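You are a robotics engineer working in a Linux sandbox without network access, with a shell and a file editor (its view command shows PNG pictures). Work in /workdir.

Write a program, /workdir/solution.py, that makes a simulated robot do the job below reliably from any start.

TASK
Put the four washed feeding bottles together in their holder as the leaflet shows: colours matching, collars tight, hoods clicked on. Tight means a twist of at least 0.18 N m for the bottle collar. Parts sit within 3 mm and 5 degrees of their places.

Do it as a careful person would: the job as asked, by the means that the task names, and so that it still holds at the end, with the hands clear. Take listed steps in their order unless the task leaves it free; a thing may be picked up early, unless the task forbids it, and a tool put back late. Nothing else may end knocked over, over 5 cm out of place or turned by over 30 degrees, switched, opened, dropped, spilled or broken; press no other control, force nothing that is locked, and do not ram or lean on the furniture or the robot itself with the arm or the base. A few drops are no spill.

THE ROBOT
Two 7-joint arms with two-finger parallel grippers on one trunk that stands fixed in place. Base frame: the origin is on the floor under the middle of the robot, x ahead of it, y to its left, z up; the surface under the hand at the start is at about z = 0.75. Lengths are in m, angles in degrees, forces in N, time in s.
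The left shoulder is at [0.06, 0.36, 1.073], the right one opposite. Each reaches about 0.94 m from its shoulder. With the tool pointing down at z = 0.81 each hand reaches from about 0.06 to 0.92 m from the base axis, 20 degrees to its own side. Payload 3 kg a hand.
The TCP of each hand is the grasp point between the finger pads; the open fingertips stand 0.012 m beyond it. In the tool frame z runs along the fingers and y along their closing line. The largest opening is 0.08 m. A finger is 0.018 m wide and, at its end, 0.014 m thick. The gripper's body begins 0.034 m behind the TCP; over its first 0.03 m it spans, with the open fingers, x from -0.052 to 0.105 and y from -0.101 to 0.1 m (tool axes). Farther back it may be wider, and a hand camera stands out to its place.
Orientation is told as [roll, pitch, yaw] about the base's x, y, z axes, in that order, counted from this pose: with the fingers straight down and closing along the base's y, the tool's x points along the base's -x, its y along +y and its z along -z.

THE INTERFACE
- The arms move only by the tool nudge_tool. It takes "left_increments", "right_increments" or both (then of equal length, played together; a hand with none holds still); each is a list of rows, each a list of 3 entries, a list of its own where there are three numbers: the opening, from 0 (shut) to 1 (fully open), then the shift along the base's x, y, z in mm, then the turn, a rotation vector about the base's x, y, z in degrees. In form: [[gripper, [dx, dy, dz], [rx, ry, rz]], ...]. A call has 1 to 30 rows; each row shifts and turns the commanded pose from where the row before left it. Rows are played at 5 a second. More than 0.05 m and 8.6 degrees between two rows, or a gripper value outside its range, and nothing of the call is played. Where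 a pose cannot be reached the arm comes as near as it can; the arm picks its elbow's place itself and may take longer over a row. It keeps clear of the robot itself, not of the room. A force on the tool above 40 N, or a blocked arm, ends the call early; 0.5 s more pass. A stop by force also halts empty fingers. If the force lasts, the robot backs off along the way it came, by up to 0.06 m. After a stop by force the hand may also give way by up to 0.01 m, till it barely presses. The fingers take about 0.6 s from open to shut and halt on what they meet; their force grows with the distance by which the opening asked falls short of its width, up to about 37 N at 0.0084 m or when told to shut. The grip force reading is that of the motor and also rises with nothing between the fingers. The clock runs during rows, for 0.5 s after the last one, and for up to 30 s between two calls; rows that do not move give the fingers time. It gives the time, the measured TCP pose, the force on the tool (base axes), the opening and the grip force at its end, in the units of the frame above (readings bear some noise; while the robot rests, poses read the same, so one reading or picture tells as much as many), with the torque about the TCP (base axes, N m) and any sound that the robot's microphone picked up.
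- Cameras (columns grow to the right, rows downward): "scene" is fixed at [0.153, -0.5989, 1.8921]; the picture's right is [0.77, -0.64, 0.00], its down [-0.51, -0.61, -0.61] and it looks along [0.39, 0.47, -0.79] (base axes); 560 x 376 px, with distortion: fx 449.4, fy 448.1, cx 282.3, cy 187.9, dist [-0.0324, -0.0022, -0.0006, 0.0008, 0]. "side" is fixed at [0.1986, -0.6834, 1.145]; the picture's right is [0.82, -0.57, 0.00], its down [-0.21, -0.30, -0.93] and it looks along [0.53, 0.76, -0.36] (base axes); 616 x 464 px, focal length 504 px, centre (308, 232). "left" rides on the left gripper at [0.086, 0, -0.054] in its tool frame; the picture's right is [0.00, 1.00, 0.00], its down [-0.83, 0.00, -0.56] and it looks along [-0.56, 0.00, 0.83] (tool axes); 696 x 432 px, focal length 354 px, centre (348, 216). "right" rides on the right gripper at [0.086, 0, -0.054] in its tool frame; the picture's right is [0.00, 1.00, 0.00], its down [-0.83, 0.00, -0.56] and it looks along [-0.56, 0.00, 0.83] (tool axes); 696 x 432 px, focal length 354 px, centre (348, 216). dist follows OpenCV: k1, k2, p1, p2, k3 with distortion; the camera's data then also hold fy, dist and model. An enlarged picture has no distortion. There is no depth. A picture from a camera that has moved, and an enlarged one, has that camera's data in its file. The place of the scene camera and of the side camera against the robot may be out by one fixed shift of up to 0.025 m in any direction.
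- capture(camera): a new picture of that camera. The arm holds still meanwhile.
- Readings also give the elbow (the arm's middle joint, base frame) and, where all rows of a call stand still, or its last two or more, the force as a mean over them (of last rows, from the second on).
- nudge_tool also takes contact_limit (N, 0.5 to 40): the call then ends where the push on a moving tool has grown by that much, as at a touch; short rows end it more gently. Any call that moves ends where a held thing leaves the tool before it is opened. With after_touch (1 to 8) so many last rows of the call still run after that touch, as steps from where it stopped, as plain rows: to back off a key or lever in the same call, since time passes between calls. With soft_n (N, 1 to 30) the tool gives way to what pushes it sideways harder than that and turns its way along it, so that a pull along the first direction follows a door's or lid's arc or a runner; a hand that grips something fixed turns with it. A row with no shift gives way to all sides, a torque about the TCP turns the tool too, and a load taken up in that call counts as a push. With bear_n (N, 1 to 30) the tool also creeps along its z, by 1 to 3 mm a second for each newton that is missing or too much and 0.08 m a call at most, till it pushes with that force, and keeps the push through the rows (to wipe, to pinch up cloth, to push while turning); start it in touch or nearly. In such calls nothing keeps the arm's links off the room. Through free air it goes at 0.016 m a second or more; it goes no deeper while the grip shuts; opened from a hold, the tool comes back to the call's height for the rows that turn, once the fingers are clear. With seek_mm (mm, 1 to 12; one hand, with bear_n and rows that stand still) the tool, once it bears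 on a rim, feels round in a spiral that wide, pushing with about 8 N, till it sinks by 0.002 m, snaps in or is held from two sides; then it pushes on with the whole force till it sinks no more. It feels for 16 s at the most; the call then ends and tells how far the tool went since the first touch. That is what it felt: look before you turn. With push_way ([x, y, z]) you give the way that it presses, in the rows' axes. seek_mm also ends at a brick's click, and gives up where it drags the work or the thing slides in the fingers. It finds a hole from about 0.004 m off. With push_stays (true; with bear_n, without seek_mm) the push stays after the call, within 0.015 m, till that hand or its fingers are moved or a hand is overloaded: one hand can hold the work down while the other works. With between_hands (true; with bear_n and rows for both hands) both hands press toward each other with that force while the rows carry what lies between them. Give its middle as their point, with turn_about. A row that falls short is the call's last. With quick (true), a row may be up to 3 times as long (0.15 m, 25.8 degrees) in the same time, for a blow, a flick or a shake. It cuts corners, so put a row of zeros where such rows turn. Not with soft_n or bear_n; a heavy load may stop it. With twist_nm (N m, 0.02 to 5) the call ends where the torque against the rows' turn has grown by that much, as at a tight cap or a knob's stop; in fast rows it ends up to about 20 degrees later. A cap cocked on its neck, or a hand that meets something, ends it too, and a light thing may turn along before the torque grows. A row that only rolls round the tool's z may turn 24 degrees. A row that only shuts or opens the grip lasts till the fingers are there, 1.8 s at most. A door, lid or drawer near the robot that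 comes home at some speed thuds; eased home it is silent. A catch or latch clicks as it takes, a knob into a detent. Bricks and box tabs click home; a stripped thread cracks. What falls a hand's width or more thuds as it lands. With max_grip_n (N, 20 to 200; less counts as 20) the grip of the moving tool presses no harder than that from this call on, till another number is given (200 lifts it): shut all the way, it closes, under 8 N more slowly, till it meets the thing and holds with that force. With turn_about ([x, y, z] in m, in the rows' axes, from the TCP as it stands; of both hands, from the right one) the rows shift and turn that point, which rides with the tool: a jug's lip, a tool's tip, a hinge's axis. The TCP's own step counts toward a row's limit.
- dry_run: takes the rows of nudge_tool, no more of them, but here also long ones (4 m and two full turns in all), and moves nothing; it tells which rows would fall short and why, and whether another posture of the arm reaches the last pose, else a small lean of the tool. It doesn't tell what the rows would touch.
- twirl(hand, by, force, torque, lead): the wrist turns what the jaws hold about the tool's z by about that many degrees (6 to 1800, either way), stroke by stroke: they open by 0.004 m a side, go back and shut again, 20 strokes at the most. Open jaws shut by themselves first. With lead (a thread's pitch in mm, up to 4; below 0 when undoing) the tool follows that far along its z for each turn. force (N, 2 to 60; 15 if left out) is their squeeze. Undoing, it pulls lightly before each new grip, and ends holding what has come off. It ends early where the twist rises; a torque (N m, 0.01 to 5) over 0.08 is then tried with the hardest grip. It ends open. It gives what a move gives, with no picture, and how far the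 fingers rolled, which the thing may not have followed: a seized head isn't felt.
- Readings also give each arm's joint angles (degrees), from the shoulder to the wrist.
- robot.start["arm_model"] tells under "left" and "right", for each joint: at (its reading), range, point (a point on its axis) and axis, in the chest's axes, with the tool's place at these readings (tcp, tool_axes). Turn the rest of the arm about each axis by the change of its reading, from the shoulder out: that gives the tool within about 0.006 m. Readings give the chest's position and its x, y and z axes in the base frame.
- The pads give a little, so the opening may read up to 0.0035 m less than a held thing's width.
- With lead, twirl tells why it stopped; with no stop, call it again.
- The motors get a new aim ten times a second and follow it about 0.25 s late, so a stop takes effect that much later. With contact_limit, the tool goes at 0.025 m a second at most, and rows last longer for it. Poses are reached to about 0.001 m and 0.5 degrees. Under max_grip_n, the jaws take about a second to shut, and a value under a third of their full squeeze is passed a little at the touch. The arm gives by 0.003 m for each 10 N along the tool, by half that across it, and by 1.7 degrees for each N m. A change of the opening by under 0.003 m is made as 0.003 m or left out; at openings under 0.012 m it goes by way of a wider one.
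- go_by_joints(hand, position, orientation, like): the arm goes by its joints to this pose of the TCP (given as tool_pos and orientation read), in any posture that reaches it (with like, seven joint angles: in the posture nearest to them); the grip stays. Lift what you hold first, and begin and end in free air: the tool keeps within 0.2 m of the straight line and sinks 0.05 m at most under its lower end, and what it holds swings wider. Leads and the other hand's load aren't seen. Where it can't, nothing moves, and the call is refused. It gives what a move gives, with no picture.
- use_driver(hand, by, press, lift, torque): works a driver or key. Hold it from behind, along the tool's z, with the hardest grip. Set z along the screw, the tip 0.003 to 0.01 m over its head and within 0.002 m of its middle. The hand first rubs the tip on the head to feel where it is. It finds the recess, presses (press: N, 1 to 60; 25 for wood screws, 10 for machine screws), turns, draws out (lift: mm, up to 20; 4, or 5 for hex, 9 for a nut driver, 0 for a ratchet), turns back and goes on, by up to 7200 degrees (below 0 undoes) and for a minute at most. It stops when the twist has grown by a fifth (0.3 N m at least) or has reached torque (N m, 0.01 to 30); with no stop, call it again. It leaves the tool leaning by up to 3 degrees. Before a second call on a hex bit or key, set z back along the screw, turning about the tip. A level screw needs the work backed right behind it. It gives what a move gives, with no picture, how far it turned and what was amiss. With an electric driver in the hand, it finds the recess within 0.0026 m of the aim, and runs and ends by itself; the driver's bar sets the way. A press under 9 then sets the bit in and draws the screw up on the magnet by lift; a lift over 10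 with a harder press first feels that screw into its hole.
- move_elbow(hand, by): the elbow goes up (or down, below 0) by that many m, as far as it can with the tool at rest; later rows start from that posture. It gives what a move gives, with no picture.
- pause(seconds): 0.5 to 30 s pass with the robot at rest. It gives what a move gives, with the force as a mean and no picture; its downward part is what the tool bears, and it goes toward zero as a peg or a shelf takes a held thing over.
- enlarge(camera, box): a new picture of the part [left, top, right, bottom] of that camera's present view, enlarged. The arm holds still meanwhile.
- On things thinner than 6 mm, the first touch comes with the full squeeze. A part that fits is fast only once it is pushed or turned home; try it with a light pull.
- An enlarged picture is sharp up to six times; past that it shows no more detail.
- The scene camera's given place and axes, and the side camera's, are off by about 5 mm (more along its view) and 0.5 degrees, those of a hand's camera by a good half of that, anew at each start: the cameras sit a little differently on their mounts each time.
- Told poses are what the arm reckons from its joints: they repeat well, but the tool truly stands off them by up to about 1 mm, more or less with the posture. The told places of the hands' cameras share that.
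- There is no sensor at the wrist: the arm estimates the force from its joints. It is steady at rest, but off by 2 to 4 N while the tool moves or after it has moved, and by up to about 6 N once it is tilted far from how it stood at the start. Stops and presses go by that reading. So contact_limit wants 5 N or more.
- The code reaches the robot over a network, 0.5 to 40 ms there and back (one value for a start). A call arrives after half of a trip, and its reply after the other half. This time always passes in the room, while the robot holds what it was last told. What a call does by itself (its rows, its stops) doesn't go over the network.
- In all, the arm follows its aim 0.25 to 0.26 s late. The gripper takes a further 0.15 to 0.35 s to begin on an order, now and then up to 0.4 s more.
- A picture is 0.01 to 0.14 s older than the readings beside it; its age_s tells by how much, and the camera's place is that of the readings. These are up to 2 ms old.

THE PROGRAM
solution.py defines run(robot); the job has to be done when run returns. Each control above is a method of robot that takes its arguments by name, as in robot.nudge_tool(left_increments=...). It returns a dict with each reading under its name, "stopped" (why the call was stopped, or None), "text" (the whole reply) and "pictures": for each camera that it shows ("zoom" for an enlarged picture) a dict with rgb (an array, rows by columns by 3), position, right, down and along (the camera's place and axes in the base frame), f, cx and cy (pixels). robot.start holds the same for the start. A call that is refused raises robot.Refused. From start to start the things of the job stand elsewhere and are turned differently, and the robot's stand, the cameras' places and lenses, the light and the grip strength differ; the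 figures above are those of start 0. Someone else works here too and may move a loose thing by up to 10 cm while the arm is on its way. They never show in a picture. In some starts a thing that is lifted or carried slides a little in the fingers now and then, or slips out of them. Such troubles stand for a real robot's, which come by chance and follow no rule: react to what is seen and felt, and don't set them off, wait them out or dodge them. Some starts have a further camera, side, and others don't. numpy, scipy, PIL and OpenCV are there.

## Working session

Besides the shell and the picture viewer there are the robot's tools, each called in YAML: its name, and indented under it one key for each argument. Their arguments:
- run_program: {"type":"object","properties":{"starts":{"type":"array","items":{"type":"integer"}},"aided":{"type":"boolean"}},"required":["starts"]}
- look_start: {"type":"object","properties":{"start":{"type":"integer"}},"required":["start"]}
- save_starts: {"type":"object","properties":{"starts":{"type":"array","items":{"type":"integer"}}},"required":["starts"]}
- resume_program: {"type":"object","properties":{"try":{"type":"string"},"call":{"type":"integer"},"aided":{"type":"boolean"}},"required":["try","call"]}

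Start 0 reads:
clock: 0.0
left_tool_pos: [0.4259, 0.3036, 1.063]
left_orientation: [0.0, 0.0, 0.1]
left_force: [0.0, 0.0, 0.0]
left_torque: [0.0, 0.0, 0.0]
left_gripper_width: 0.08
left_grasp_force: 0.0
left_joint angles: [4.4, -31.2, 4.1, 150.5, 2.5, 60.7, 6.8]
left_elbow: [-0.034, 0.3611, 1.386]
right_tool_pos: [0.5638, -0.1037, 1.0186]
right_orientation: [0.0, -0.1, 0.2]
right_force: [0.0, 0.0, 0.0]
right_torque: [0.0, 0.0, 0.0]
right_gripper_width: 0.08
right_grasp_force: 0.0
right_joint angles: [21.7, 6.0, 5.3, 119.0, -0.7, 54.9, 27.3]
right_elbow: [0.164, -0.31, 1.3789]
chest position: [0.0, 0.0, 1.0729]
chest axes: [[1.0, 0.0004, 0.0], [-0.0004, 1.0, 0.0], [0.0, 0.0, 1.0]]
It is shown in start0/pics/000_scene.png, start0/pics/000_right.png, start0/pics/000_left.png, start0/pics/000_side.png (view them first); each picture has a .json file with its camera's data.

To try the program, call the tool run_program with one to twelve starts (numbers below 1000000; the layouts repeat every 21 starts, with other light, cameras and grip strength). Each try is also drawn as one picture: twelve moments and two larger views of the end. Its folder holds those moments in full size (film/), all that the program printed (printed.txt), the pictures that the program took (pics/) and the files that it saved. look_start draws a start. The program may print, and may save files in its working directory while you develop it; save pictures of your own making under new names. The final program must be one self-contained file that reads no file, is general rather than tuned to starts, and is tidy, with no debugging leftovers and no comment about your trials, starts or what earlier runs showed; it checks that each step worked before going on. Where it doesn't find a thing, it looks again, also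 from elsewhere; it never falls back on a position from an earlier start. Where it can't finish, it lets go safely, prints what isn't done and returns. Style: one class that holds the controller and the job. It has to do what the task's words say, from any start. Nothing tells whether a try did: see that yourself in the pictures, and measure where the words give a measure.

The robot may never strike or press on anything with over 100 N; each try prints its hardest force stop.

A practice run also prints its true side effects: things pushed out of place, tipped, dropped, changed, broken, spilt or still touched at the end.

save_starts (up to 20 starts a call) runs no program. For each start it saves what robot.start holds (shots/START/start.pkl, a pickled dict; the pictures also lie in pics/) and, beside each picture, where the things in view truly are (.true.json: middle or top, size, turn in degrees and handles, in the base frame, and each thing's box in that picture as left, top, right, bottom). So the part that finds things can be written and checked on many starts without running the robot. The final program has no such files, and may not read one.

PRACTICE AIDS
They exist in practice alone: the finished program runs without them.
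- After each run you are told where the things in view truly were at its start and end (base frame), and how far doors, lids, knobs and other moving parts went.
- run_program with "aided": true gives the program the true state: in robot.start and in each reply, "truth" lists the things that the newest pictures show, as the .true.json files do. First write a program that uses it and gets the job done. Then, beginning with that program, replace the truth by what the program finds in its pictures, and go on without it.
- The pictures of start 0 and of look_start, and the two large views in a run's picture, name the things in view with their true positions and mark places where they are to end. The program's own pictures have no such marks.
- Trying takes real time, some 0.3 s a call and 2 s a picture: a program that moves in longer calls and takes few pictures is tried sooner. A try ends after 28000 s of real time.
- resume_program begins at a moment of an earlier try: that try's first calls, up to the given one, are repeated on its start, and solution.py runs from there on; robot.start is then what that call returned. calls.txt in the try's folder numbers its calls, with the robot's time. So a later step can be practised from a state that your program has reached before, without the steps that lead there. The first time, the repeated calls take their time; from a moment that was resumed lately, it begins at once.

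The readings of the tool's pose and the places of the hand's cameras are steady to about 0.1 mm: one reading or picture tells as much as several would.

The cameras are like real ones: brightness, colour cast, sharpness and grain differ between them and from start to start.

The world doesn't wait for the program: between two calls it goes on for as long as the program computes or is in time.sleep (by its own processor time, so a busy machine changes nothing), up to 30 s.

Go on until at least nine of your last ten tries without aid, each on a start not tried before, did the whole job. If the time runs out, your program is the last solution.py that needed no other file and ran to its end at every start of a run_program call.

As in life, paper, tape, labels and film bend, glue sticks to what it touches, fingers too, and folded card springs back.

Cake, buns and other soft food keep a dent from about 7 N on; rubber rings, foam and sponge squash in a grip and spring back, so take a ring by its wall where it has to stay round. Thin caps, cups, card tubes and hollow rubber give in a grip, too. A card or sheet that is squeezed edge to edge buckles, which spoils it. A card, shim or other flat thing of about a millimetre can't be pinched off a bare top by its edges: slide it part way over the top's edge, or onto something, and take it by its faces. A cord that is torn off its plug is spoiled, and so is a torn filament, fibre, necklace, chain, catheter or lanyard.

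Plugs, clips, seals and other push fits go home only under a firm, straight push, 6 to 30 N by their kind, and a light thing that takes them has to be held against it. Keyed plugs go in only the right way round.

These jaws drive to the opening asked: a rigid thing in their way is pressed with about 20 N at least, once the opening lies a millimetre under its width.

```bash
cd /workdir; ls -laR . | head -50; cat start0/pics/*.json; nproc; free -g; python3 -V
```

```text
.:
total 16
drwxr-xr-x  4 agent agent 4096 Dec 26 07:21 .
drwxr-xr-x 22 root  root  4096 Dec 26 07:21 ..
drwxr-xr-x  2 agent agent 4096 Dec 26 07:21 pics
drwxr-xr-x  3 agent agent 4096 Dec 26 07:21 start0

./pics:
total 8
drwxr-xr-x 2 agent agent 4096 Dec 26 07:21 .
drwxr-xr-x 4 agent agent 4096 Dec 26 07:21 ..

./start0:
total 12
drwxr-xr-x 3 agent agent 4096 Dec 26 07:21 .
drwxr-xr-x 4 agent agent 4096 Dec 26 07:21 ..
drwxr-xr-x 2 agent agent 4096 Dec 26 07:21 pics

./start0/pics:
total 1664
drwxr-xr-x 2 agent agent   4096 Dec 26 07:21 .
drwxr-xr-x 3 agent agent   4096 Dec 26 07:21 ..
-rw-r--r-- 1 agent agent    195 Jan  1  1970 000_left.json
-rw-r--r-- 1 agent agent 485795 Jan  1  1970 000_left.png
-rw-r--r-- 1 agent agent    195 Jan  1  1970 000_right.json
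-rw-r--r-- 1 agent agent 368739 Jan  1  1970 000_right.png
-rw-r--r-- 1 agent agent    277 Jan  1  1970 000_scene.json
-rw-r--r-- 1 agent agent 320847 Jan  1  1970 000_scene.png
-rw-r--r-- 1 agent agent    198 Jan  1  1970 000_side.json
-rw-r--r-- 1 agent agent 492422 Jan  1  1970 000_side.png
{"position": [0.3406, 0.3032, 1.1162], "right": [-0.0025, 1.0, 0.0012], "down": [0.8266, 0.0015, 0.5628], "along": [0.5628, 0.0024, -0.8266], "f": 353.6, "cx": 348.0, "cy": 216.0, "age_s": 0.028}{"position": [0.4775, -0.1041, 1.0722], "right": [-0.0031, 1.0, 0.001], "down": [0.8257, 0.0019, 0.5641], "along": [0.5641, 0.0025, -0.8258], "f": 353.6, "cx": 348.0, "cy": 216.0, "age_s": 0.042}{"position": [0.153, -0.5989, 1.8921], "right": [0.7677, -0.6408, 0.0], "down": [-0.5056, -0.6058, -0.6142], "along": [0.3936, 0.4716, -0.7891], "f": 449.4, "cx": 282.3, "cy": 187.9, "fy": 448.1, "dist": [-0.0324, -0.0022, -0.0006, 0.0008, 0], "model": "radial", "age_s": 0.11}{"position": [0.1986, -0.6834, 1.145], "right": [0.8202, -0.5721, 0.0], "down": [-0.2075, -0.2975, -0.9319], "along": [0.5331, 0.7643, -0.3627], "f": 504.4, "cx": 308.0, "cy": 232.0, "age_s": 0.088}2
               total        used        free      shared  buff/cache   available
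Mem:               3           0           3           0           0           3
Swap:              0           0           0
Python 3.13.15
```

View /workdir/start0/pics/000_scene.png

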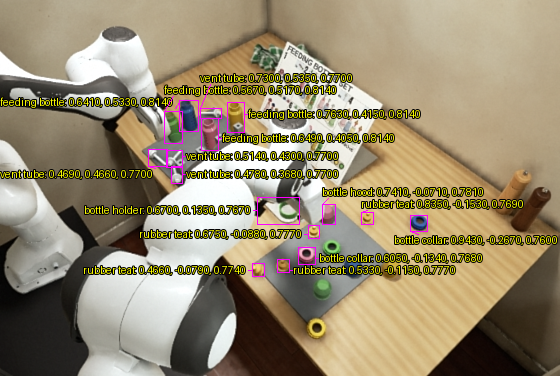

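View /workdir/start0/pics/000_right.png

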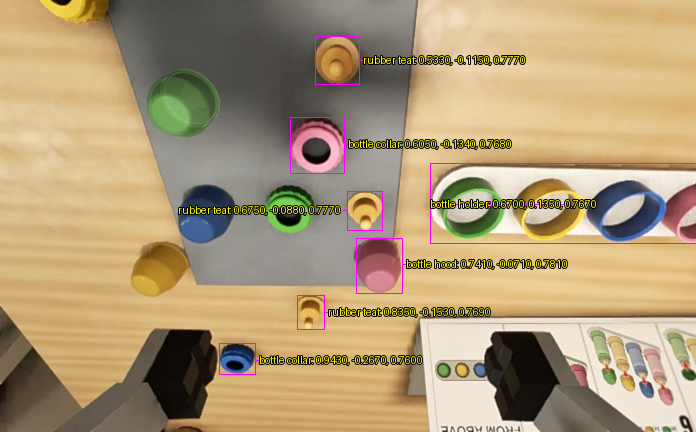

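View /workdir/start0/pics/000_left.png

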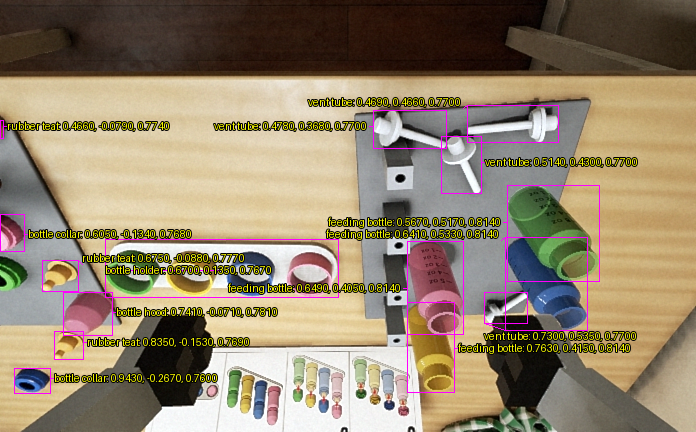

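View /workdir/start0/pics/000_side.png

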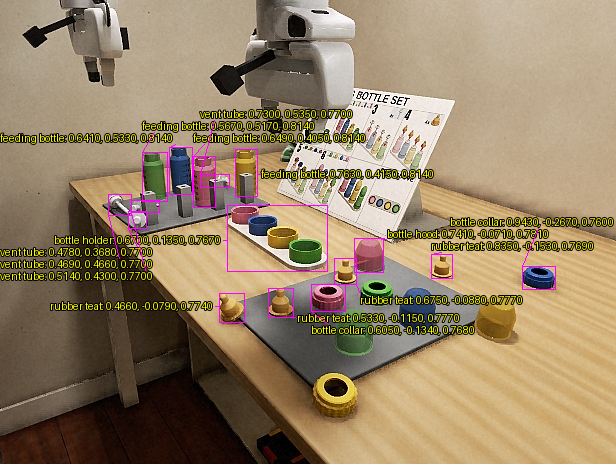

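save_starts:
  starts: [0,1,2,3,4,5,6,7,8,9,10,11,12,13,14,15,16,17,18,19]

```text
shots/0: start.pkl, pics/000_scene.true.json, pics/000_right.true.json, pics/000_left.true.json, pics/000_side.true.json
shots/1: start.pkl, pics/000_scene.true.json, pics/000_right.true.json, pics/000_left.true.json, pics/000_side.true.json
shots/2: start.pkl, pics/000_scene.true.json, pics/000_right.true.json, pics/000_left.true.json, pics/000_side.true.json
shots/3: start.pkl, pics/000_scene.true.json, pics/000_right.true.json, pics/000_left.true.json, pics/000_side.true.json
shots/4: start.pkl, pics/000_scene.true.json, pics/000_right.true.json, pics/000_left.true.json, pics/000_side.true.json
shots/5: start.pkl, pics/000_scene.true.json, pics/000_right.true.json, pics/000_left.true.json, pics/000_side.true.json
shots/6: start.pkl, pics/000_scene.true.json, pics/000_right.true.json, pics/000_left.true.json, pics/000_side.true.json
shots/7: start.pkl, pics/000_scene.true.json, pics/000_right.true.json, pics/000_left.true.json, pics/000_side.true.json
shots/8: start.pkl, pics/000_scene.true.json, pics/000_right.true.json, pics/000_left.true.json, pics/000_side.true.json
shots/9: start.pkl, pics/000_scene.true.json, pics/000_right.true.json, pics/000_left.true.json, pics/000_side.true.json
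shots/10: start.pkl, pics/000_scene.true.json, pics/000_right.true.json, pics/000_left.true.json, pics/000_side.true.json
shots/11: start.pkl, pics/000_scene.true.json, pics/000_right.true.json, pics/000_left.true.json, pics/000_side.true.json
shots/12: start.pkl, pics/000_scene.true.json, pics/000_right.true.json, pics/000_left.true.json, pics/000_side.true.json
shots/13: start.pkl, pics/000_scene.true.json, pics/000_right.true.json, pics/000_left.true.json, pics/000_side.true.json
shots/14: start.pkl, pics/000_scene.true.json, pics/000_right.true.json, pics/000_left.true.json, pics/000_side.true.json
shots/15: start.pkl, pics/000_scene.true.json, pics/000_right.true.json, pics/000_left.true.json, pics/000_side.true.json
shots/16: start.pkl, pics/000_scene.true.json, pics/000_right.true.json, pics/000_left.true.json, pics/000_side.true.json
shots/17: start.pkl, pics/000_scene.true.json, pics/000_right.true.json, pics/000_left.true.json, pics/000_side.true.json
shots/18: start.pkl, pics/000_scene.true.json, pics/000_right.true.json, pics/000_left.true.json, pics/000_side.true.json
shots/19: start.pkl, pics/000_scene.true.json, pics/000_right.true.json, pics/000_left.true.json, pics/000_side.true.json
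```

save_starts:
  starts: [20]

```text
shots/20: start.pkl, pics/000_scene.true.json, pics/000_right.true.json, pics/000_left.true.json, pics/000_side.true.json
```

```bash
cd /workdir; ls shots/0 shots/0/pics; cat shots/0/pics/000_scene.true.json; echo; python3 -c "
import pickle
d=pickle.load(open('shots/0/start.pkl','rb'))
for k,v in d.items():
    if k=='pictures':
        for c,p in v.items(): print(c,{a:(b if a!='rgb' else b.shape) for a,b in p.items()})
    else: print(k,repr(v))
"; pip list 2>/dev/null; which gcc g++ cc
```

```text
shots/0:
pics
start.pkl

shots/0/pics:
000_left.json
000_left.png
000_left.true.json
000_right.json
000_right.png
000_right.true.json
000_scene.json
000_scene.png
000_scene.true.json
000_side.json
000_side.png
000_side.true.json
{"time_s": 0.0, "things": [{"name": "bottle holder", "centre": [0.67, 0.135, 0.767], "size": [0.306, 0.08, 0.034], "yaw": -91.0, "tilt": 0, "foot_top_z": [0.75, 0.784], "box": [257, 197, 299, 224]}, {"name": "feeding bottle", "centre": [0.649, 0.405, 0.814], "size": [0.05, 0.05, 0.112], "yaw": -91.0, "tilt": 0, "foot_top_z": [0.758, 0.87], "box": [201, 118, 218, 150]}, {"name": "vent tube", "centre": [0.478, 0.368, 0.77], "size": [0.035, 0.035, 0.082], "yaw": -18.0, "tilt": 78, "foot_top_z": [0.741, 0.798], "box": [171, 166, 182, 183]}, {"name": "rubber teat", "centre": [0.533, -0.115, 0.777], "size": [0.036, 0.036, 0.038], "yaw": -67.0, "tilt": 0, "foot_top_z": [0.758, 0.795], "box": [277, 259, 289, 272]}, {"name": "feeding bottle", "centre": [0.641, 0.533, 0.814], "size": [0.05, 0.05, 0.112], "yaw": 18.0, "tilt": 0, "foot_top_z": [0.758, 0.87], "box": [179, 100, 198, 131]}, {"name": "vent tube", "centre": [0.469, 0.466, 0.77], "size": [0.035, 0.035, 0.082], "yaw": -167.0, "tilt": 78, "foot_top_z": [0.741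, 0.798], "box": [148, 149, 167, 166]}, {"name": "rubber teat", "centre": [0.466, -0.079, 0.774], "size": [0.036, 0.036, 0.038], "yaw": -61.0, "tilt": 24, "foot_top_z": [0.747, 0.801], "box": [252, 263, 264, 276]}, {"name": "feeding bottle", "centre": [0.763, 0.415, 0.814], "size": [0.05, 0.05, 0.112], "yaw": 48.0, "tilt": 0, "foot_top_z": [0.758, 0.87], "box": [227, 102, 244, 132]}, {"name": "vent tube", "centre": [0.514, 0.43, 0.77], "size": [0.035, 0.035, 0.082], "yaw": -55.0, "tilt": 78, "foot_top_z": [0.741, 0.798], "box": [166, 150, 182, 167]}, {"name": "rubber teat", "centre": [0.675, -0.088, 0.777], "size": [0.036, 0.036, 0.038], "yaw": -90.0, "tilt": 0, "foot_top_z": [0.758, 0.795], "box": [308, 225, 319, 238]}, {"name": "feeding bottle", "centre": [0.567, 0.517, 0.814], "size": [0.05, 0.05, 0.112], "yaw": -90.0, "tilt": 0, "foot_top_z": [0.758, 0.87], "box": [164, 111, 182, 143]}, {"name": "vent tube", "centre": [0.73, 0.535, 0.77], "size": [0.035, 0.035, 0.082], "yaw": 35.0, "tilt": 78, "foot_top_z": [0.741, 0.798], "box": [200, 108, 221, 118]}, {"name": "rubber teat", "centre": [0.835, -0.153, 0.769], "size": [0.036, 0.036, 0.038], "yaw": -93.0, "tilt": 0, "foot_top_z": [0.75, 0.787], "box": [361, 212, 373, 224]}, {"name": "bottle collar", "centre": [0.605, -0.134, 0.768], "size": [0.05, 0.05, 0.02], "yaw": 13.0, "tilt": 0, "foot_top_z": [0.758, 0.778], "box": [298, 247, 315, 264]}, {"name": "bottle hood", "centre": [0.741, -0.071, 0.781], "size": [0.05, 0.05, 0.047], "yaw": 103.0, "tilt": 0, "foot_top_z": [0.758, 0.805], "box": [322, 204, 335, 224]}, {"name": "bottle collar", "centre": [0.943, -0.267, 0.76], "size": [0.05, 0.05, 0.02], "yaw": -126.0, "tilt": 0, "foot_top_z": [0.75, 0.77], "box": [410, 215, 427, 231]}]}
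stopped None
text 'clock: 0.0\nleft_tool_pos: [0.4259, 0.3036, 1.063]\nleft_orientation: [0.0, 0.0, 0.1]\nleft_force: [0.0, 0.0, 0.0]\nleft_torque: [0.0, 0.0, 0.0]\nleft_gripper_width: 0.08\nleft_grasp_force: 0.0\nleft_joint angles: [4.4, -31.2, 4.1, 150.5, 2.5, 60.7, 6.8]\nleft_elbow: [-0.034, 0.3611, 1.386]\nright_tool_pos: [0.5638, -0.1037, 1.0186]\nright_orientation: [0.0, -0.1, 0.2]\nright_force: [0.0, 0.0, 0.0]\nright_torque: [0.0, 0.0, 0.0]\nright_gripper_width: 0.08\nright_grasp_force: 0.0\nright_joint angles: [21.7, 6.0, 5.3, 119.0, -0.7, 54.9, 27.3]\nright_elbow: [0.164, -0.31, 1.3789]\nchest position: [0.0, 0.0, 1.0729]\nchest axes: [[1.0, 0.0004, 0.0], [-0.0004, 1.0, 0.0], [0.0, 0.0, 1.0]]'
clock 0.0
left_tool_pos [0.4259, 0.3036, 1.063]
left_orientation [0.0, 0.0, 0.1]
left_force [0.0, 0.0, 0.0]
left_torque [0.0, 0.0, 0.0]
left_gripper_width 0.08
left_grasp_force 0.0
left_joint angles [4.4, -31.2, 4.1, 150.5, 2.5, 60.7, 6.8]
left_elbow [-0.034, 0.3611, 1.386]
right_tool_pos [0.5638, -0.1037, 1.0186]
right_orientation [0.0, -0.1, 0.2]
right_force [0.0, 0.0, 0.0]
right_torque [0.0, 0.0, 0.0]
right_gripper_width 0.08
right_grasp_force 0.0
right_joint angles [21.7, 6.0, 5.3, 119.0, -0.7, 54.9, 27.3]
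right_elbow [0.164, -0.31, 1.3789]
chest position [0.0, 0.0, 1.0729]
chest axes [[1.0, 0.0004, 0.0], [-0.0004, 1.0, 0.0], [0.0, 0.0, 1.0]]
scene {'position': array([ 0.153 , -0.5989,  1.8921]), 'right': array([ 0.7677, -0.6408,  0.    ]), 'down': array([-0.5056, -0.6058, -0.6142]), 'along': array([ 0.3936,  0.4716, -0.7891]), 'f': 449.4, 'cx': 282.3, 'cy': 187.9, 'fy': 448.1, 'dist': array([-0.0324, -0.0022, -0.0006,  0.0008,  0.    ]), 'model': 'radial', 'age_s': 0.11, 'rgb': (376, 560, 3)}
right {'position': array([ 0.4775, -0.1041,  1.0722]), 'right': array([-0.0031,  1.    ,  0.001 ]), 'down': array([0.8257, 0.0019, 0.5641]), 'along': array([ 0.5641,  0.0025, -0.8258]), 'f': 353.6, 'cx': 348.0, 'cy': 216.0, 'age_s': 0.042, 'rgb': (432, 696, 3)}
left {'position': array([0.3406, 0.3032, 1.1162]), 'right': array([-0.0025,  1.    ,  0.0012]), 'down': array([0.8266, 0.0015, 0.5628]), 'along': array([ 0.5628,  0.0024, -0.8266]), 'f': 353.6, 'cx': 348.0, 'cy': 216.0, 'age_s': 0.028, 'rgb': (432, 696, 3)}
side {'position': array([ 0.1986, -0.6834,  1.145 ]), 'right': array([ 0.8202, -0.5721,  0.    ]), 'down': array([-0.2075, -0.2975, -0.9319]), 'along': array([ 0.5331,  0.7643, -0.3627]), 'f': 504.4, 'cx': 308.0, 'cy': 232.0, 'age_s': 0.088, 'rgb': (464, 616, 3)}
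arm_model {'left': {'at': [4.4, -31.25, 4.12, 150.47, 2.45, 60.74, 6.82], 'range': [[-164.0, 164.0], [-99.0, 99.0], [-164.0, 164.0], [6.0, 174.0], [-164.0, 164.0], [-33.0, 179.0], [-209.0, 119.0]], 'point': [[0.06, 0.36, 0.0], [0.06, 0.36, 0.0], [-0.1034, 0.3726, 0.2702], [-0.0338, 0.3613, 0.3128], [0.3385, 0.3138, 0.197], [0.3385, 0.3138, 0.197], [0.4259, 0.3035, 0.09]], 'axis': [[0.0, 0.0, -1.0], [0.0768, 0.997, 0.0], [0.5172, -0.0398, -0.8549], [0.1379, 0.9898, 0.0373], [-0.8663, 0.1022, 0.4889], [0.1172, 0.9931, 0.0], [0.0001, 0.0, 1.0]], 'slides': [False, False, False, False, False, False, False], 'tcp': [0.4259, 0.3035, -0.01], 'tool_axes': [[-1.0, -0.0015, 0.0001], [-0.0015, 1.0, 0.0], [-0.0001, 0.0, -1.0]]}, 'right': {'at': [21.72, 6.04, 5.34, 119.04, -0.72, 54.88, 27.31], 'range': [[-164.0, 164.0], [-99.0, 99.0], [-164.0, 164.0], [6.0, 174.0], [-164.0, 164.0], [-33.0, 179.0], [-209.0, 119.0]], 'point': [[0.06, -0.36, 0.0], [0.06, -0.36, 0.0], [0.0909, -0.3477, 0.3142], [0.1639, -0.3103, 0.3056], [0.4855, -0.1446, 0.1526], [0.4855, -0.1446, 0.1526], [0.5637, -0.104, 0.0457]], 'axis': [[0.0, 0.0, 1.0], [-0.3701, 0.929, 0.0], [0.0978, 0.039, 0.9944], [-0.4545, 0.8907, 0.0098], [0.7266, 0.3771, -0.5744], [-0.4609, 0.8875, -0.0004], [0.0012, 0.0001, -1.0]], 'slides': [False, False, False, False, False, False, False], 'tcp': [0.5638, -0.104, -0.0543], 'tool_axes': [[-1.0, -0.0023, -0.0012], [-0.0023, 1.0, 0.0001], [0.0012, 0.0001, -1.0]]}}which: no gcc in (/usr/local/sbin:/usr/local/bin:/usr/sbin:/usr/bin:/sbin:/bin)
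which: no g++ in (/usr/local/sbin:/usr/local/bin:/usr/sbin:/usr/bin:/sbin:/bin)
which: no cc in (/usr/local/sbin:/usr/local/bin:/usr/sbin:/usr/bin:/sbin:/bin)
```

```bash
cd /workdir; python3 -c "
import sys,pkgutil
print([m.name for m in pkgutil.iter_modules() if 'site-packages' in str(m.module_finder)])
import cv2,scipy,numpy;print(cv2.__version__,scipy.__version__,numpy.__version__)
"
mkdir -p dev; cat > dev/montage.py <<'E'
import pickle,sys,cv2,numpy as np
def load(s): return pickle.load(open(f'/workdir/shots/{s}/start.pkl','rb'))
if __name__=='__main__':
    cam=sys.argv[1]; ss=[int(a) for a in sys.argv[3:]]
    ims=[]
    for s in ss:
        p=load(s)['pictures']
        im=p[cam]['rgb'].copy() if cam in p else np.zeros_like(ims[0])
        cv2.putText(im,str(s),(5,25),0,1,(255,0,0),2)
        ims.append(im)
    n=3
    while len(ims)%n: ims.append(np.zeros_like(ims[0]))
    M=np.vstack([np.hstack(ims[i:i+n]) for i in range(0,len(ims),n)])
    cv2.imwrite(sys.argv[2],M[...,::-1])
E
python3 dev/montage.py side /tmp/m1.png 0 1 2 3 4 5 6 7 8
python3 - <<'E'
import json,glob
for s in range(21):
    T={}
    for f in glob.glob(f'/workdir/shots/{s}/pics/*.true.json'):
        for t in json.load(open(f))['things']:
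            T[(t['name'],tuple(t['centre']))]=t
    print('start',s,len(T))
    if s<6:
      for k in sorted(T): t=T[k]; print('  ',k[0],t['centre'],t['size'],t['yaw'],t['tilt'])
E
```

```text
['OpenGL', 'PIL', 'absl', 'etils', 'fsspec', 'glfw', 'importlib_resources', 'mujoco', 'numpy', 'scipy', 'typing_extensions', 'zipp']
4.12.0 1.16.1 2.3.5
start 0 16
   bottle collar [0.605, -0.134, 0.768] [0.05, 0.05, 0.02] 13.0 0
   bottle collar [0.943, -0.267, 0.76] [0.05, 0.05, 0.02] -126.0 0
   bottle holder [0.67, 0.135, 0.767] [0.306, 0.08, 0.034] -91.0 0
   bottle hood [0.741, -0.071, 0.781] [0.05, 0.05, 0.047] 103.0 0
   feeding bottle [0.567, 0.517, 0.814] [0.05, 0.05, 0.112] -90.0 0
   feeding bottle [0.641, 0.533, 0.814] [0.05, 0.05, 0.112] 18.0 0
   feeding bottle [0.649, 0.405, 0.814] [0.05, 0.05, 0.112] -91.0 0
   feeding bottle [0.763, 0.415, 0.814] [0.05, 0.05, 0.112] 48.0 0
   rubber teat [0.466, -0.079, 0.774] [0.036, 0.036, 0.038] -61.0 24
   rubber teat [0.533, -0.115, 0.777] [0.036, 0.036, 0.038] -67.0 0
   rubber teat [0.675, -0.088, 0.777] [0.036, 0.036, 0.038] -90.0 0
   rubber teat [0.835, -0.153, 0.769] [0.036, 0.036, 0.038] -93.0 0
   vent tube [0.469, 0.466, 0.77] [0.035, 0.035, 0.082] -167.0 78
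   vent tube [0.478, 0.368, 0.77] [0.035, 0.035, 0.082] -18.0 78
   vent tube [0.514, 0.43, 0.77] [0.035, 0.035, 0.082] -55.0 78
   vent tube [0.73, 0.535, 0.77] [0.035, 0.035, 0.082] 35.0 78
start 1 16
   bottle collar [0.535, -0.267, 0.768] [0.05, 0.05, 0.02] -87.0 0
   bottle collar [0.691, -0.226, 0.768] [0.05, 0.05, 0.02] 82.0 0
   bottle holder [0.624, 0.031, 0.767] [0.306, 0.08, 0.034] -91.0 0
   bottle hood [0.836, -0.26, 0.773] [0.05, 0.05, 0.047] 72.0 0
   feeding bottle [0.415, 0.285, 0.814] [0.05, 0.05, 0.112] 26.0 0
   feeding bottle [0.447, 0.438, 0.814] [0.05, 0.05, 0.112] 172.0 0
   feeding bottle [0.615, 0.337, 0.814] [0.05, 0.05, 0.112] -94.0 0
   feeding bottle [0.706, 0.403, 0.814] [0.05, 0.05, 0.112] -31.0 0
   rubber teat [0.451, -0.195, 0.777] [0.036, 0.036, 0.038] -87.0 0
   rubber teat [0.559, -0.357, 0.777] [0.036, 0.036, 0.038] -171.0 0
   rubber teat [0.639, -0.311, 0.777] [0.036, 0.036, 0.038] 9.0 0
   rubber teat [0.702, -0.327, 0.777] [0.036, 0.036, 0.038] 70.0 0
   vent tube [0.527, 0.425, 0.77] [0.035, 0.035, 0.082] 97.0 78
   vent tube [0.531, 0.286, 0.77] [0.035, 0.035, 0.082] -84.0 78
   vent tube [0.634, 0.444, 0.767] [0.035, 0.035, 0.082] 12.0 71
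   vent tube [0.781, 0.322, 0.791] [0.035, 0.035, 0.082] -54.0 0
start 2 16
   bottle collar [0.638, -0.153, 0.768] [0.05, 0.05, 0.02] 160.0 0
   bottle collar [0.917, -0.285, 0.76] [0.05, 0.05, 0.02] 102.0 0
   bottle holder [0.702, 0.13, 0.767] [0.306, 0.08, 0.034] -94.0 0
   bottle hood [0.853, -0.146, 0.78] [0.05, 0.05, 0.047] 88.0 18
   feeding bottle [0.529, 0.507, 0.814] [0.05, 0.05, 0.112] -103.0 0
   feeding bottle [0.608, 0.424, 0.814] [0.05, 0.05, 0.112] 41.0 0
   feeding bottle [0.725, 0.443, 0.814] [0.05, 0.05, 0.112] -90.0 0
   feeding bottle [0.905, 0.32, 0.803] [0.05, 0.05, 0.112] -175.0 52
   rubber teat [0.514, -0.123, 0.774] [0.036, 0.036, 0.038] -101.0 21
   rubber teat [0.615, -0.319, 0.769] [0.036, 0.036, 0.038] 61.0 0
   rubber teat [0.645, -0.088, 0.777] [0.036, 0.036, 0.038] -90.0 0
   rubber teat [0.763, -0.066, 0.777] [0.036, 0.036, 0.038] -26.0 0
   vent tube [0.598, 0.355, 0.77] [0.035, 0.035, 0.082] -1.0 78
   vent tube [0.604, 0.498, 0.77] [0.035, 0.035, 0.082] -93.0 78
   vent tube [0.655, 0.505, 0.77] [0.035, 0.035, 0.082] 150.0 78
   vent tube [0.868, 0.392, 0.791] [0.035, 0.035, 0.082] -95.0 0
start 3 16
   bottle collar [0.556, -0.271, 0.768] [0.05, 0.05, 0.02] 171.0 0
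   bottle collar [0.753, -0.266, 0.766] [0.05, 0.05, 0.02] -71.0 15
   bottle holder [0.657, 0.031, 0.767] [0.306, 0.08, 0.034] -91.0 0
   bottle hood [0.761, -0.351, 0.779] [0.05, 0.05, 0.047] -55.0 13
   feeding bottle [0.436, 0.324, 0.814] [0.05, 0.05, 0.112] -155.0 0
   feeding bottle [0.53, 0.374, 0.814] [0.05, 0.05, 0.112] -83.0 0
   feeding bottle [0.631, 0.446, 0.814] [0.05, 0.05, 0.112] 156.0 0
   feeding bottle [0.709, 0.347, 0.814] [0.05, 0.05, 0.112] 33.0 0
   rubber teat [0.433, -0.226, 0.777] [0.036, 0.036, 0.038] -8.0 0
   rubber teat [0.491, -0.211, 0.777] [0.036, 0.036, 0.038] 11.0 0
   rubber teat [0.648, -0.194, 0.777] [0.036, 0.036, 0.038] -48.0 0
   rubber teat [0.734, -0.163, 0.777] [0.036, 0.036, 0.038] 73.0 0
   vent tube [0.399, 0.464, 0.765] [0.035, 0.035, 0.082] 56.0 69
   vent tube [0.541, 0.456, 0.77] [0.035, 0.035, 0.082] 51.0 78
   vent tube [0.623, 0.383, 0.77] [0.035, 0.035, 0.082] 13.0 78
   vent tube [0.792, 0.355, 0.791] [0.035, 0.035, 0.082] 31.0 0
start 4 16
   bottle collar [0.495, -0.265, 0.768] [0.05, 0.05, 0.02] -90.0 0
   bottle collar [0.663, -0.197, 0.768] [0.05, 0.05, 0.02] -158.0 0
   bottle holder [0.529, 0.026, 0.767] [0.306, 0.08, 0.034] -73.0 0
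   bottle hood [0.655, -0.348, 0.781] [0.05, 0.05, 0.047] -90.0 0
   feeding bottle [0.386, 0.297, 0.814] [0.05, 0.05, 0.112] 123.0 0
   feeding bottle [0.4, 0.441, 0.814] [0.05, 0.05, 0.112] -35.0 0
   feeding bottle [0.571, 0.412, 0.814] [0.05, 0.05, 0.112] -63.0 0
   feeding bottle [0.661, 0.392, 0.814] [0.05, 0.05, 0.112] -11.0 0
   rubber teat [0.385, -0.424, 0.769] [0.036, 0.036, 0.038] 19.0 0
   rubber teat [0.415, -0.188, 0.777] [0.036, 0.036, 0.038] -90.0 0
   rubber teat [0.584, -0.417, 0.769] [0.036, 0.036, 0.038] -94.0 0
   rubber teat [0.818, -0.352, 0.769] [0.036, 0.036, 0.038] -16.0 0
   vent tube [0.468, 0.4, 0.77] [0.035, 0.035, 0.082] 52.0 78
   vent tube [0.476, 0.3, 0.77] [0.035, 0.035, 0.082] 114.0 78
   vent tube [0.578, 0.336, 0.77] [0.035, 0.035, 0.082] -15.0 78
   vent tube [0.632, 0.204, 0.765] [0.035, 0.035, 0.082] -163.0 85
start 5 16
   bottle collar [0.495, -0.215, 0.768] [0.05, 0.05, 0.02] -90.0 0
   bottle collar [0.655, -0.215, 0.768] [0.05, 0.05, 0.02] -90.0 0
   bottle holder [0.613, 0.084, 0.767] [0.306, 0.08, 0.034] -95.0 0
   bottle hood [0.814, -0.21, 0.773] [0.05, 0.05, 0.047] -72.0 0
   feeding bottle [0.401, 0.362, 0.814] [0.05, 0.05, 0.112] 95.0 0
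   feeding bottle [0.48, 0.493, 0.814] [0.05, 0.05, 0.112] 56.0 0
   feeding bottle [0.506, 0.345, 0.814] [0.05, 0.05, 0.112] -30.0 0
   feeding bottle [0.662, 0.422, 0.814] [0.05, 0.05, 0.112] 75.0 0
   rubber teat [0.465, -0.131, 0.777] [0.036, 0.036, 0.038] -31.0 0
   rubber teat [0.505, -0.322, 0.777] [0.036, 0.036, 0.038] -91.0 0
   rubber teat [0.575, -0.138, 0.777] [0.036, 0.036, 0.038] -90.0 0
   rubber teat [0.808, -0.293, 0.769] [0.036, 0.036, 0.038] -11.0 0
   vent tube [0.405, 0.437, 0.77] [0.035, 0.035, 0.082] -49.0 78
   vent tube [0.578, 0.391, 0.77] [0.035, 0.035, 0.082] 104.0 78
   vent tube [0.608, 0.314, 0.77] [0.035, 0.035, 0.082] -7.0 78
   vent tube [0.712, 0.321, 0.767] [0.035, 0.035, 0.082] -121.0 71
start 6 16
start 7 16
start 8 16
start 9 16
start 10 16
start 11 16
start 12 16
start 13 16
start 14 16
start 15 16
start 16 16
start 17 16
start 18 16
start 19 16
start 20 16
```

View /tmp/m1.png

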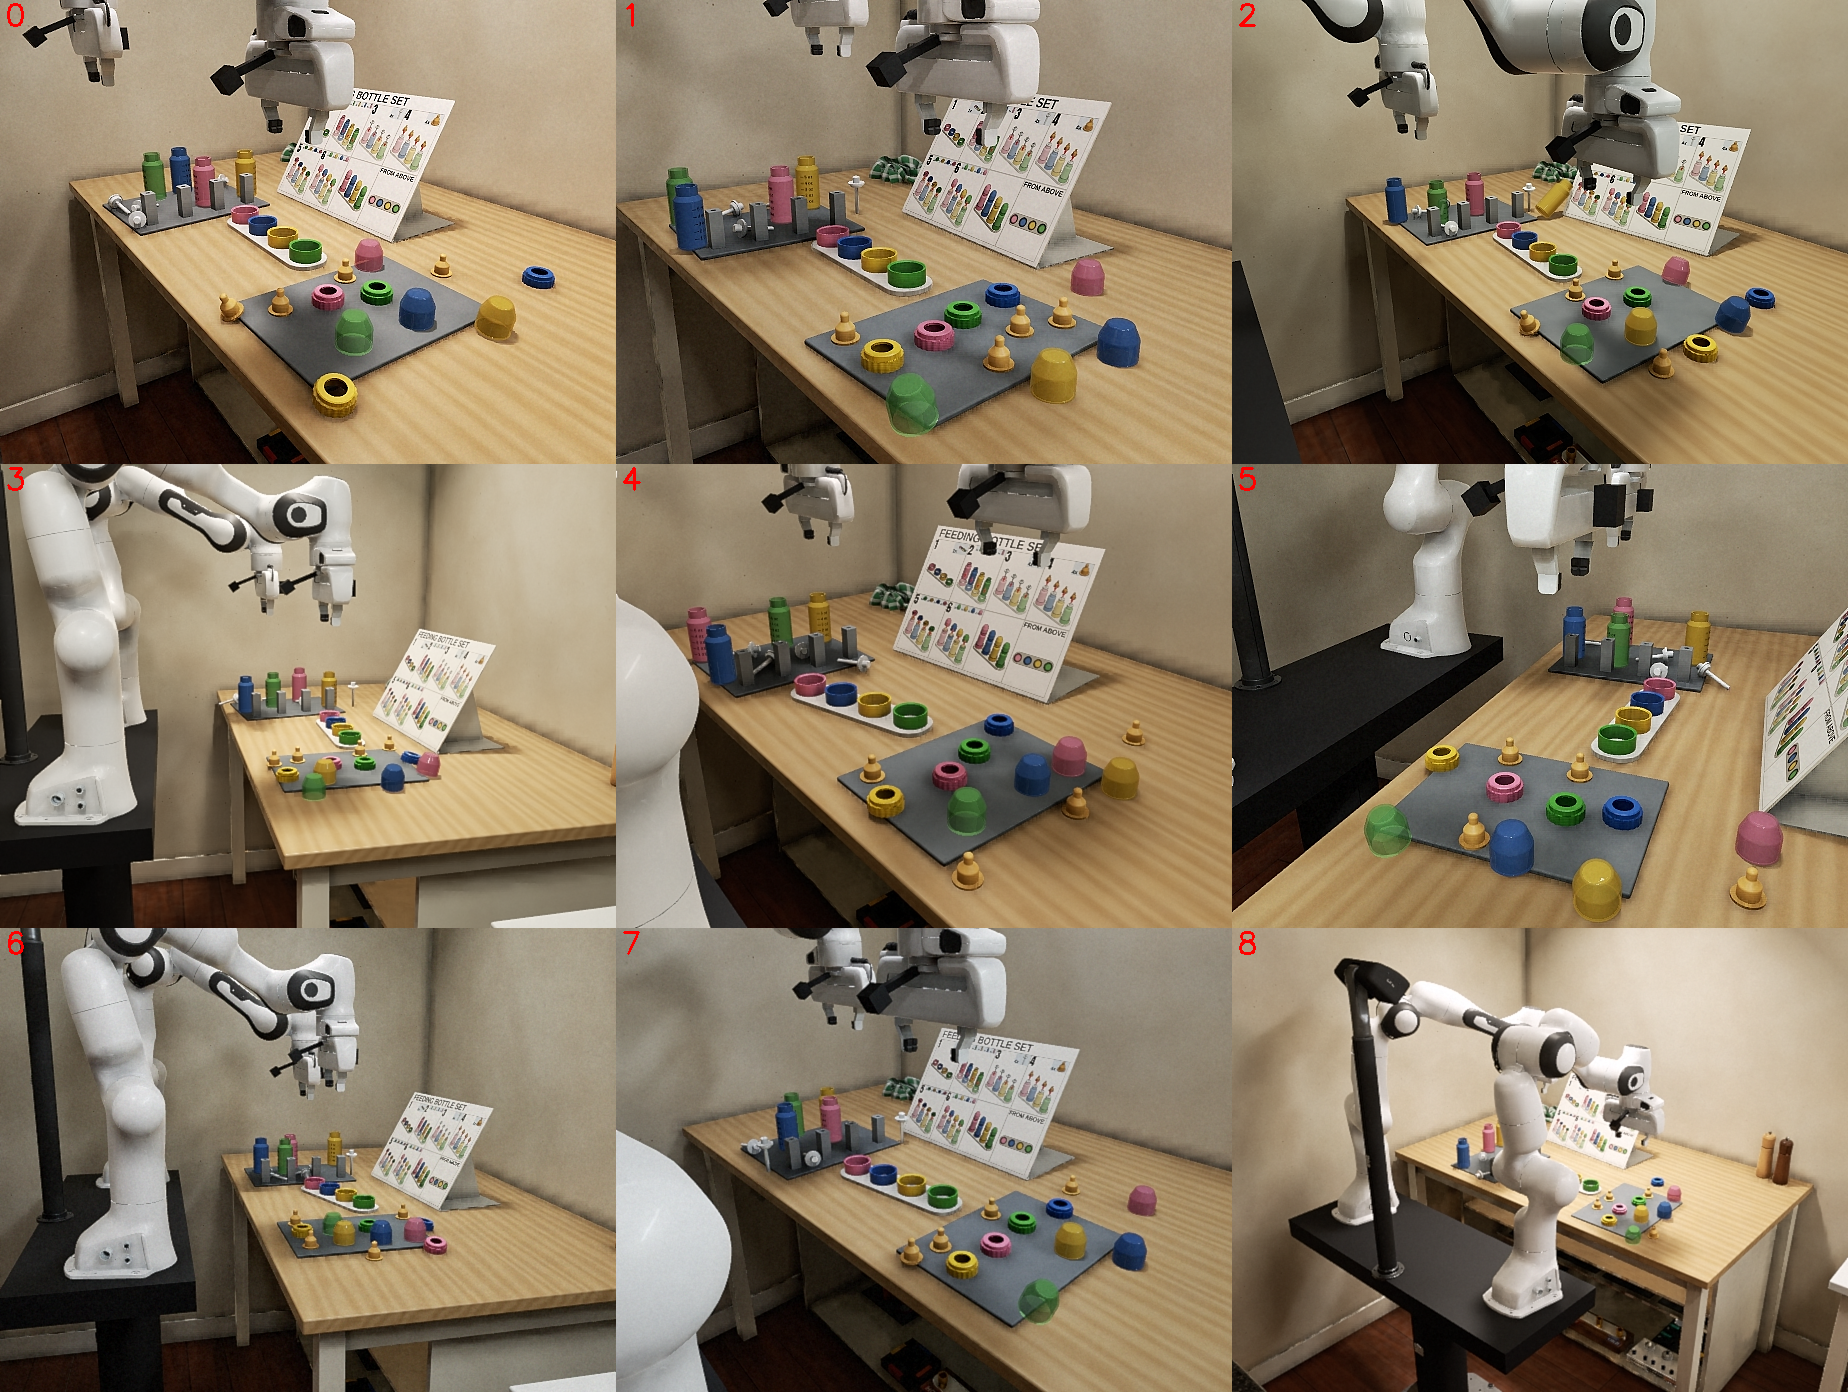

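```bash
cd /workdir; python3 dev/montage.py left /tmp/m2.png 0 1 2 3 4 5 6 7 8 9 10 11; python3 dev/montage.py left /tmp/m3.png 12 13 14 15 16 17 18 19 20
python3 - <<'E'
import json,glob,pickle
for s in range(21):
    T={}
    for f in glob.glob(f'/workdir/shots/{s}/pics/*.true.json'):
        for t in json.load(open(f))['things']:
            T[(t['name'],tuple(t['centre']))]=t
    d=pickle.load(open(f'/workdir/shots/{s}/start.pkl','rb'))
    print('start',s,list(d['pictures']),d['left_tool_pos'],d['right_tool_pos'],d['pictures']['left']['f'],d['pictures']['left']['rgb'].shape,d['pictures']['scene']['position'], 'dist' in d['pictures']['left'])
    for k in sorted(T):
        t=T[k]
        if k[0]=='bottle holder' or (k[0]=='vent tube' and t['tilt']!=78) or (k[0]!='vent tube' and t['tilt']!=0): print('     ',k[0],t['centre'],t['yaw'],t['tilt'])
E
```

```text
start 0 ['scene', 'right', 'left', 'side'] [0.4259, 0.3036, 1.063] [0.5638, -0.1037, 1.0186] 353.6 (432, 696, 3) [ 0.153  -0.5989  1.8921] False
      bottle holder [0.67, 0.135, 0.767] -91.0 0
      rubber teat [0.466, -0.079, 0.774] -61.0 24
start 1 ['scene', 'right', 'left', 'side'] [0.6394, 0.1578, 1.1001] [0.5468, -0.2904, 1.0236] 353.6 (432, 696, 3) [ 0.0089 -0.5658  1.9917] False
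      bottle holder [0.624, 0.031, 0.767] -91.0 0
      vent tube [0.634, 0.444, 0.767] 12.0 71
      vent tube [0.781, 0.322, 0.791] -54.0 0
start 2 ['scene', 'right', 'left', 'side'] [0.483, 0.2315, 1.0333] [0.6117, -0.198, 0.9938] 353.6 (432, 696, 3) [ 0.9337 -0.4718  1.6529] False
      bottle holder [0.702, 0.13, 0.767] -94.0 0
      bottle hood [0.853, -0.146, 0.78] 88.0 18
      feeding bottle [0.905, 0.32, 0.803] -175.0 52
      rubber teat [0.514, -0.123, 0.774] -101.0 21
      vent tube [0.868, 0.392, 0.791] -95.0 0
start 3 ['scene', 'right', 'left', 'side'] [0.4857, 0.1885, 1.084] [0.5462, -0.2881, 1.0975] 353.6 (432, 696, 3) [ 0.1818 -0.7331  1.3915] False
      bottle collar [0.753, -0.266, 0.766] -71.0 15
      bottle holder [0.657, 0.031, 0.767] -91.0 0
      bottle hood [0.761, -0.351, 0.779] -55.0 13
      vent tube [0.399, 0.464, 0.765] 56.0 69
      vent tube [0.792, 0.355, 0.791] 31.0 0
start 4 ['scene', 'right', 'left', 'side'] [0.5909, 0.2332, 1.0284] [0.6036, -0.2607, 1.0686] 353.6 (432, 696, 3) [ 0.9733 -0.5639  1.543 ] False
      bottle holder [0.529, 0.026, 0.767] -73.0 0
      vent tube [0.632, 0.204, 0.765] -163.0 85
start 5 ['scene', 'right', 'left', 'side'] [0.5238, 0.2353, 1.0425] [0.5919, -0.2629, 1.0671] 353.6 (432, 696, 3) [ 0.0614 -0.6157  1.4322] False
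      bottle holder [0.613, 0.084, 0.767] -95.0 0
      vent tube [0.712, 0.321, 0.767] -121.0 71
start 6 ['scene', 'right', 'left', 'side'] [0.5334, 0.1582, 1.0277] [0.5092, -0.2362, 1.0932] 353.6 (432, 696, 3) [ 0.0298 -0.7253  1.4072] False
      bottle collar [0.676, -0.463, 0.764] -93.0 11
      bottle collar [0.709, -0.323, 0.765] 24.0 13
      bottle holder [0.582, -0.021, 0.767] -70.0 0
      vent tube [0.544, 0.181, 0.768] 179.0 73
      vent tube [0.706, 0.258, 0.791] -64.0 0
start 7 ['scene', 'right', 'left', 'side'] [0.6501, 0.2209, 1.0696] [0.4921, -0.2195, 1.0921] 353.6 (432, 696, 3) [ 0.7587 -0.7132  1.5435] False
      bottle holder [0.626, 0.023, 0.767] -81.0 0
      vent tube [0.468, 0.286, 0.791] 1.0 0
      vent tube [0.805, 0.219, 0.791] 174.0 0
start 8 ['scene', 'right', 'left', 'side'] [0.6108, 0.1292, 1.0783] [0.5062, -0.3597, 1.0459] 353.6 (432, 696, 3) [1.0187 0.2308 1.7081] False
      bottle holder [0.615, -0.022, 0.767] -92.0 0
      vent tube [0.442, 0.221, 0.765] -98.0 85
      vent tube [0.782, 0.35, 0.791] 108.0 0
start 9 ['scene', 'right', 'left', 'side'] [0.587, 0.1397, 1.0159] [0.6472, -0.2496, 1.0999] 353.6 (432, 696, 3) [1.0028 0.4992 1.6022] False
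      bottle holder [0.73, -0.022, 0.767] -95.0 0
      bottle hood [0.828, -0.442, 0.78] -131.0 17
      rubber teat [0.854, -0.242, 0.775] 136.0 25
      vent tube [0.654, 0.197, 0.807] -87.0 0
start 10 ['scene', 'right', 'left', 'side'] [0.6388, 0.2341, 1.0692] [0.5204, -0.221, 1.0318] 353.6 (432, 696, 3) [ 0.9705 -0.5979  1.4335] False
      bottle collar [0.735, -0.105, 0.765] -89.0 12
      bottle holder [0.606, 0.08, 0.767] -90.0 0
      vent tube [0.408, 0.499, 0.766] 77.0 71
      vent tube [0.416, 0.329, 0.767] 121.0 71
start 11 ['scene', 'right', 'left', 'side'] [0.5714, 0.189, 1.0467] [0.5356, -0.2827, 1.0868] 353.6 (432, 696, 3) [ 0.9275 -0.9315  1.8213] False
      bottle collar [0.583, -0.473, 0.764] -97.0 10
      bottle holder [0.641, -0.023, 0.767] -80.0 0
      rubber teat [0.425, -0.267, 0.775] -99.0 27
      vent tube [0.42, 0.322, 0.765] -94.0 85
      vent tube [0.459, 0.366, 0.768] -93.0 81
      vent tube [0.663, 0.415, 0.766] -54.0 71
start 12 ['scene', 'right', 'left', 'side'] [0.4681, 0.2581, 1.0123] [0.5003, -0.19, 1.0373] 353.6 (432, 696, 3) [ 0.8286 -0.5724  1.6478] False
      bottle holder [0.652, 0.082, 0.767] -87.0 0
      bottle hood [0.793, -0.336, 0.779] 73.0 13
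      vent tube [0.809, 0.497, 0.767] -59.0 71
start 13 ['scene', 'right', 'left', 'side'] [0.6703, 0.1984, 1.0407] [0.5036, -0.3935, 1.0853] 353.6 (432, 696, 3) [-0.0372 -0.588   1.4213] False
      bottle holder [0.618, -0.015, 0.767] -97.0 0
      vent tube [0.749, 0.224, 0.791] -176.0 0
start 14 ['scene', 'right', 'left', 'side'] [0.5894, 0.2225, 1.0222] [0.4652, -0.2338, 1.0774] 353.6 (432, 696, 3) [ 0.3892 -0.4743  1.7017] False
      bottle holder [0.682, 0.025, 0.767] -82.0 0
      vent tube [0.562, 0.441, 0.768] 4.0 74
      vent tube [0.851, 0.407, 0.766] -50.0 72
start 15 ['scene', 'right', 'left', 'side'] [0.5089, 0.3194, 1.005] [0.5872, -0.1403, 1.0463] 353.6 (432, 696, 3) [0.4862 0.6913 1.7057] False
      bottle collar [0.789, -0.23, 0.766] -162.0 16
      bottle holder [0.667, 0.138, 0.767] -92.0 0
      feeding bottle [0.869, 0.54, 0.775] -83.0 90
      vent tube [0.473, 0.329, 0.767] 170.0 71
      vent tube [0.696, 0.551, 0.769] -34.0 77
      vent tube [0.759, 0.329, 0.791] -60.0 0
start 16 ['scene', 'right', 'left', 'side'] [0.5508, 0.2891, 1.0235] [0.5028, -0.1561, 1.0711] 353.6 (432, 696, 3) [ 1.0519 -0.4805  1.5502] False
      bottle holder [0.604, 0.076, 0.767] -95.0 0
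      vent tube [0.764, 0.446, 0.791] 10.0 0
start 17 ['scene', 'right', 'left', 'side'] [0.5056, 0.2028, 1.0042] [0.603, -0.2201, 1.0109] 353.6 (432, 696, 3) [ 0.8604 -0.7294  1.3961] False
      bottle holder [0.679, 0.087, 0.767] -81.0 0
      vent tube [0.514, 0.353, 0.765] 120.0 85
      vent tube [0.722, 0.315, 0.807] -88.0 0
      vent tube [0.9, 0.349, 0.791] 40.0 0
start 18 ['scene', 'right', 'left', 'side'] [0.5052, 0.2666, 1.0383] [0.522, -0.2534, 1.0304] 353.6 (432, 696, 3) [ 0.3943 -0.5406  1.6083] False
      bottle holder [0.732, 0.082, 0.767] -78.0 0
      vent tube [0.532, 0.346, 0.766] 139.0 72
      vent tube [0.63, 0.302, 0.806] -79.0 7
      vent tube [0.897, 0.428, 0.791] 35.0 0
start 19 ['scene', 'right', 'left', 'side'] [0.4818, 0.0561, 1.0021] [0.5015, -0.3911, 1.0613] 353.6 (432, 696, 3) [ 0.7435 -0.8251  1.45  ] False
      bottle holder [0.702, -0.076, 0.767] -81.0 0
      vent tube [0.59, 0.337, 0.765] -17.0 85
      vent tube [0.625, 0.348, 0.766] -13.0 72
      vent tube [0.847, 0.103, 0.791] 122.0 0
start 20 ['scene', 'right', 'left', 'side'] [0.4494, 0.2802, 1.0364] [0.49, -0.1647, 1.0907] 353.6 (432, 696, 3) [ 0.6531 -0.4562  1.6874] False
      bottle holder [0.762, 0.121, 0.767] -93.0 0
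      rubber teat [0.564, -0.089, 0.774] -48.0 21
      rubber teat [0.875, -0.31, 0.773] 86.0 15
      vent tube [0.564, 0.425, 0.765] -40.0 85
      vent tube [0.688, 0.554, 0.766] -47.0 71
```

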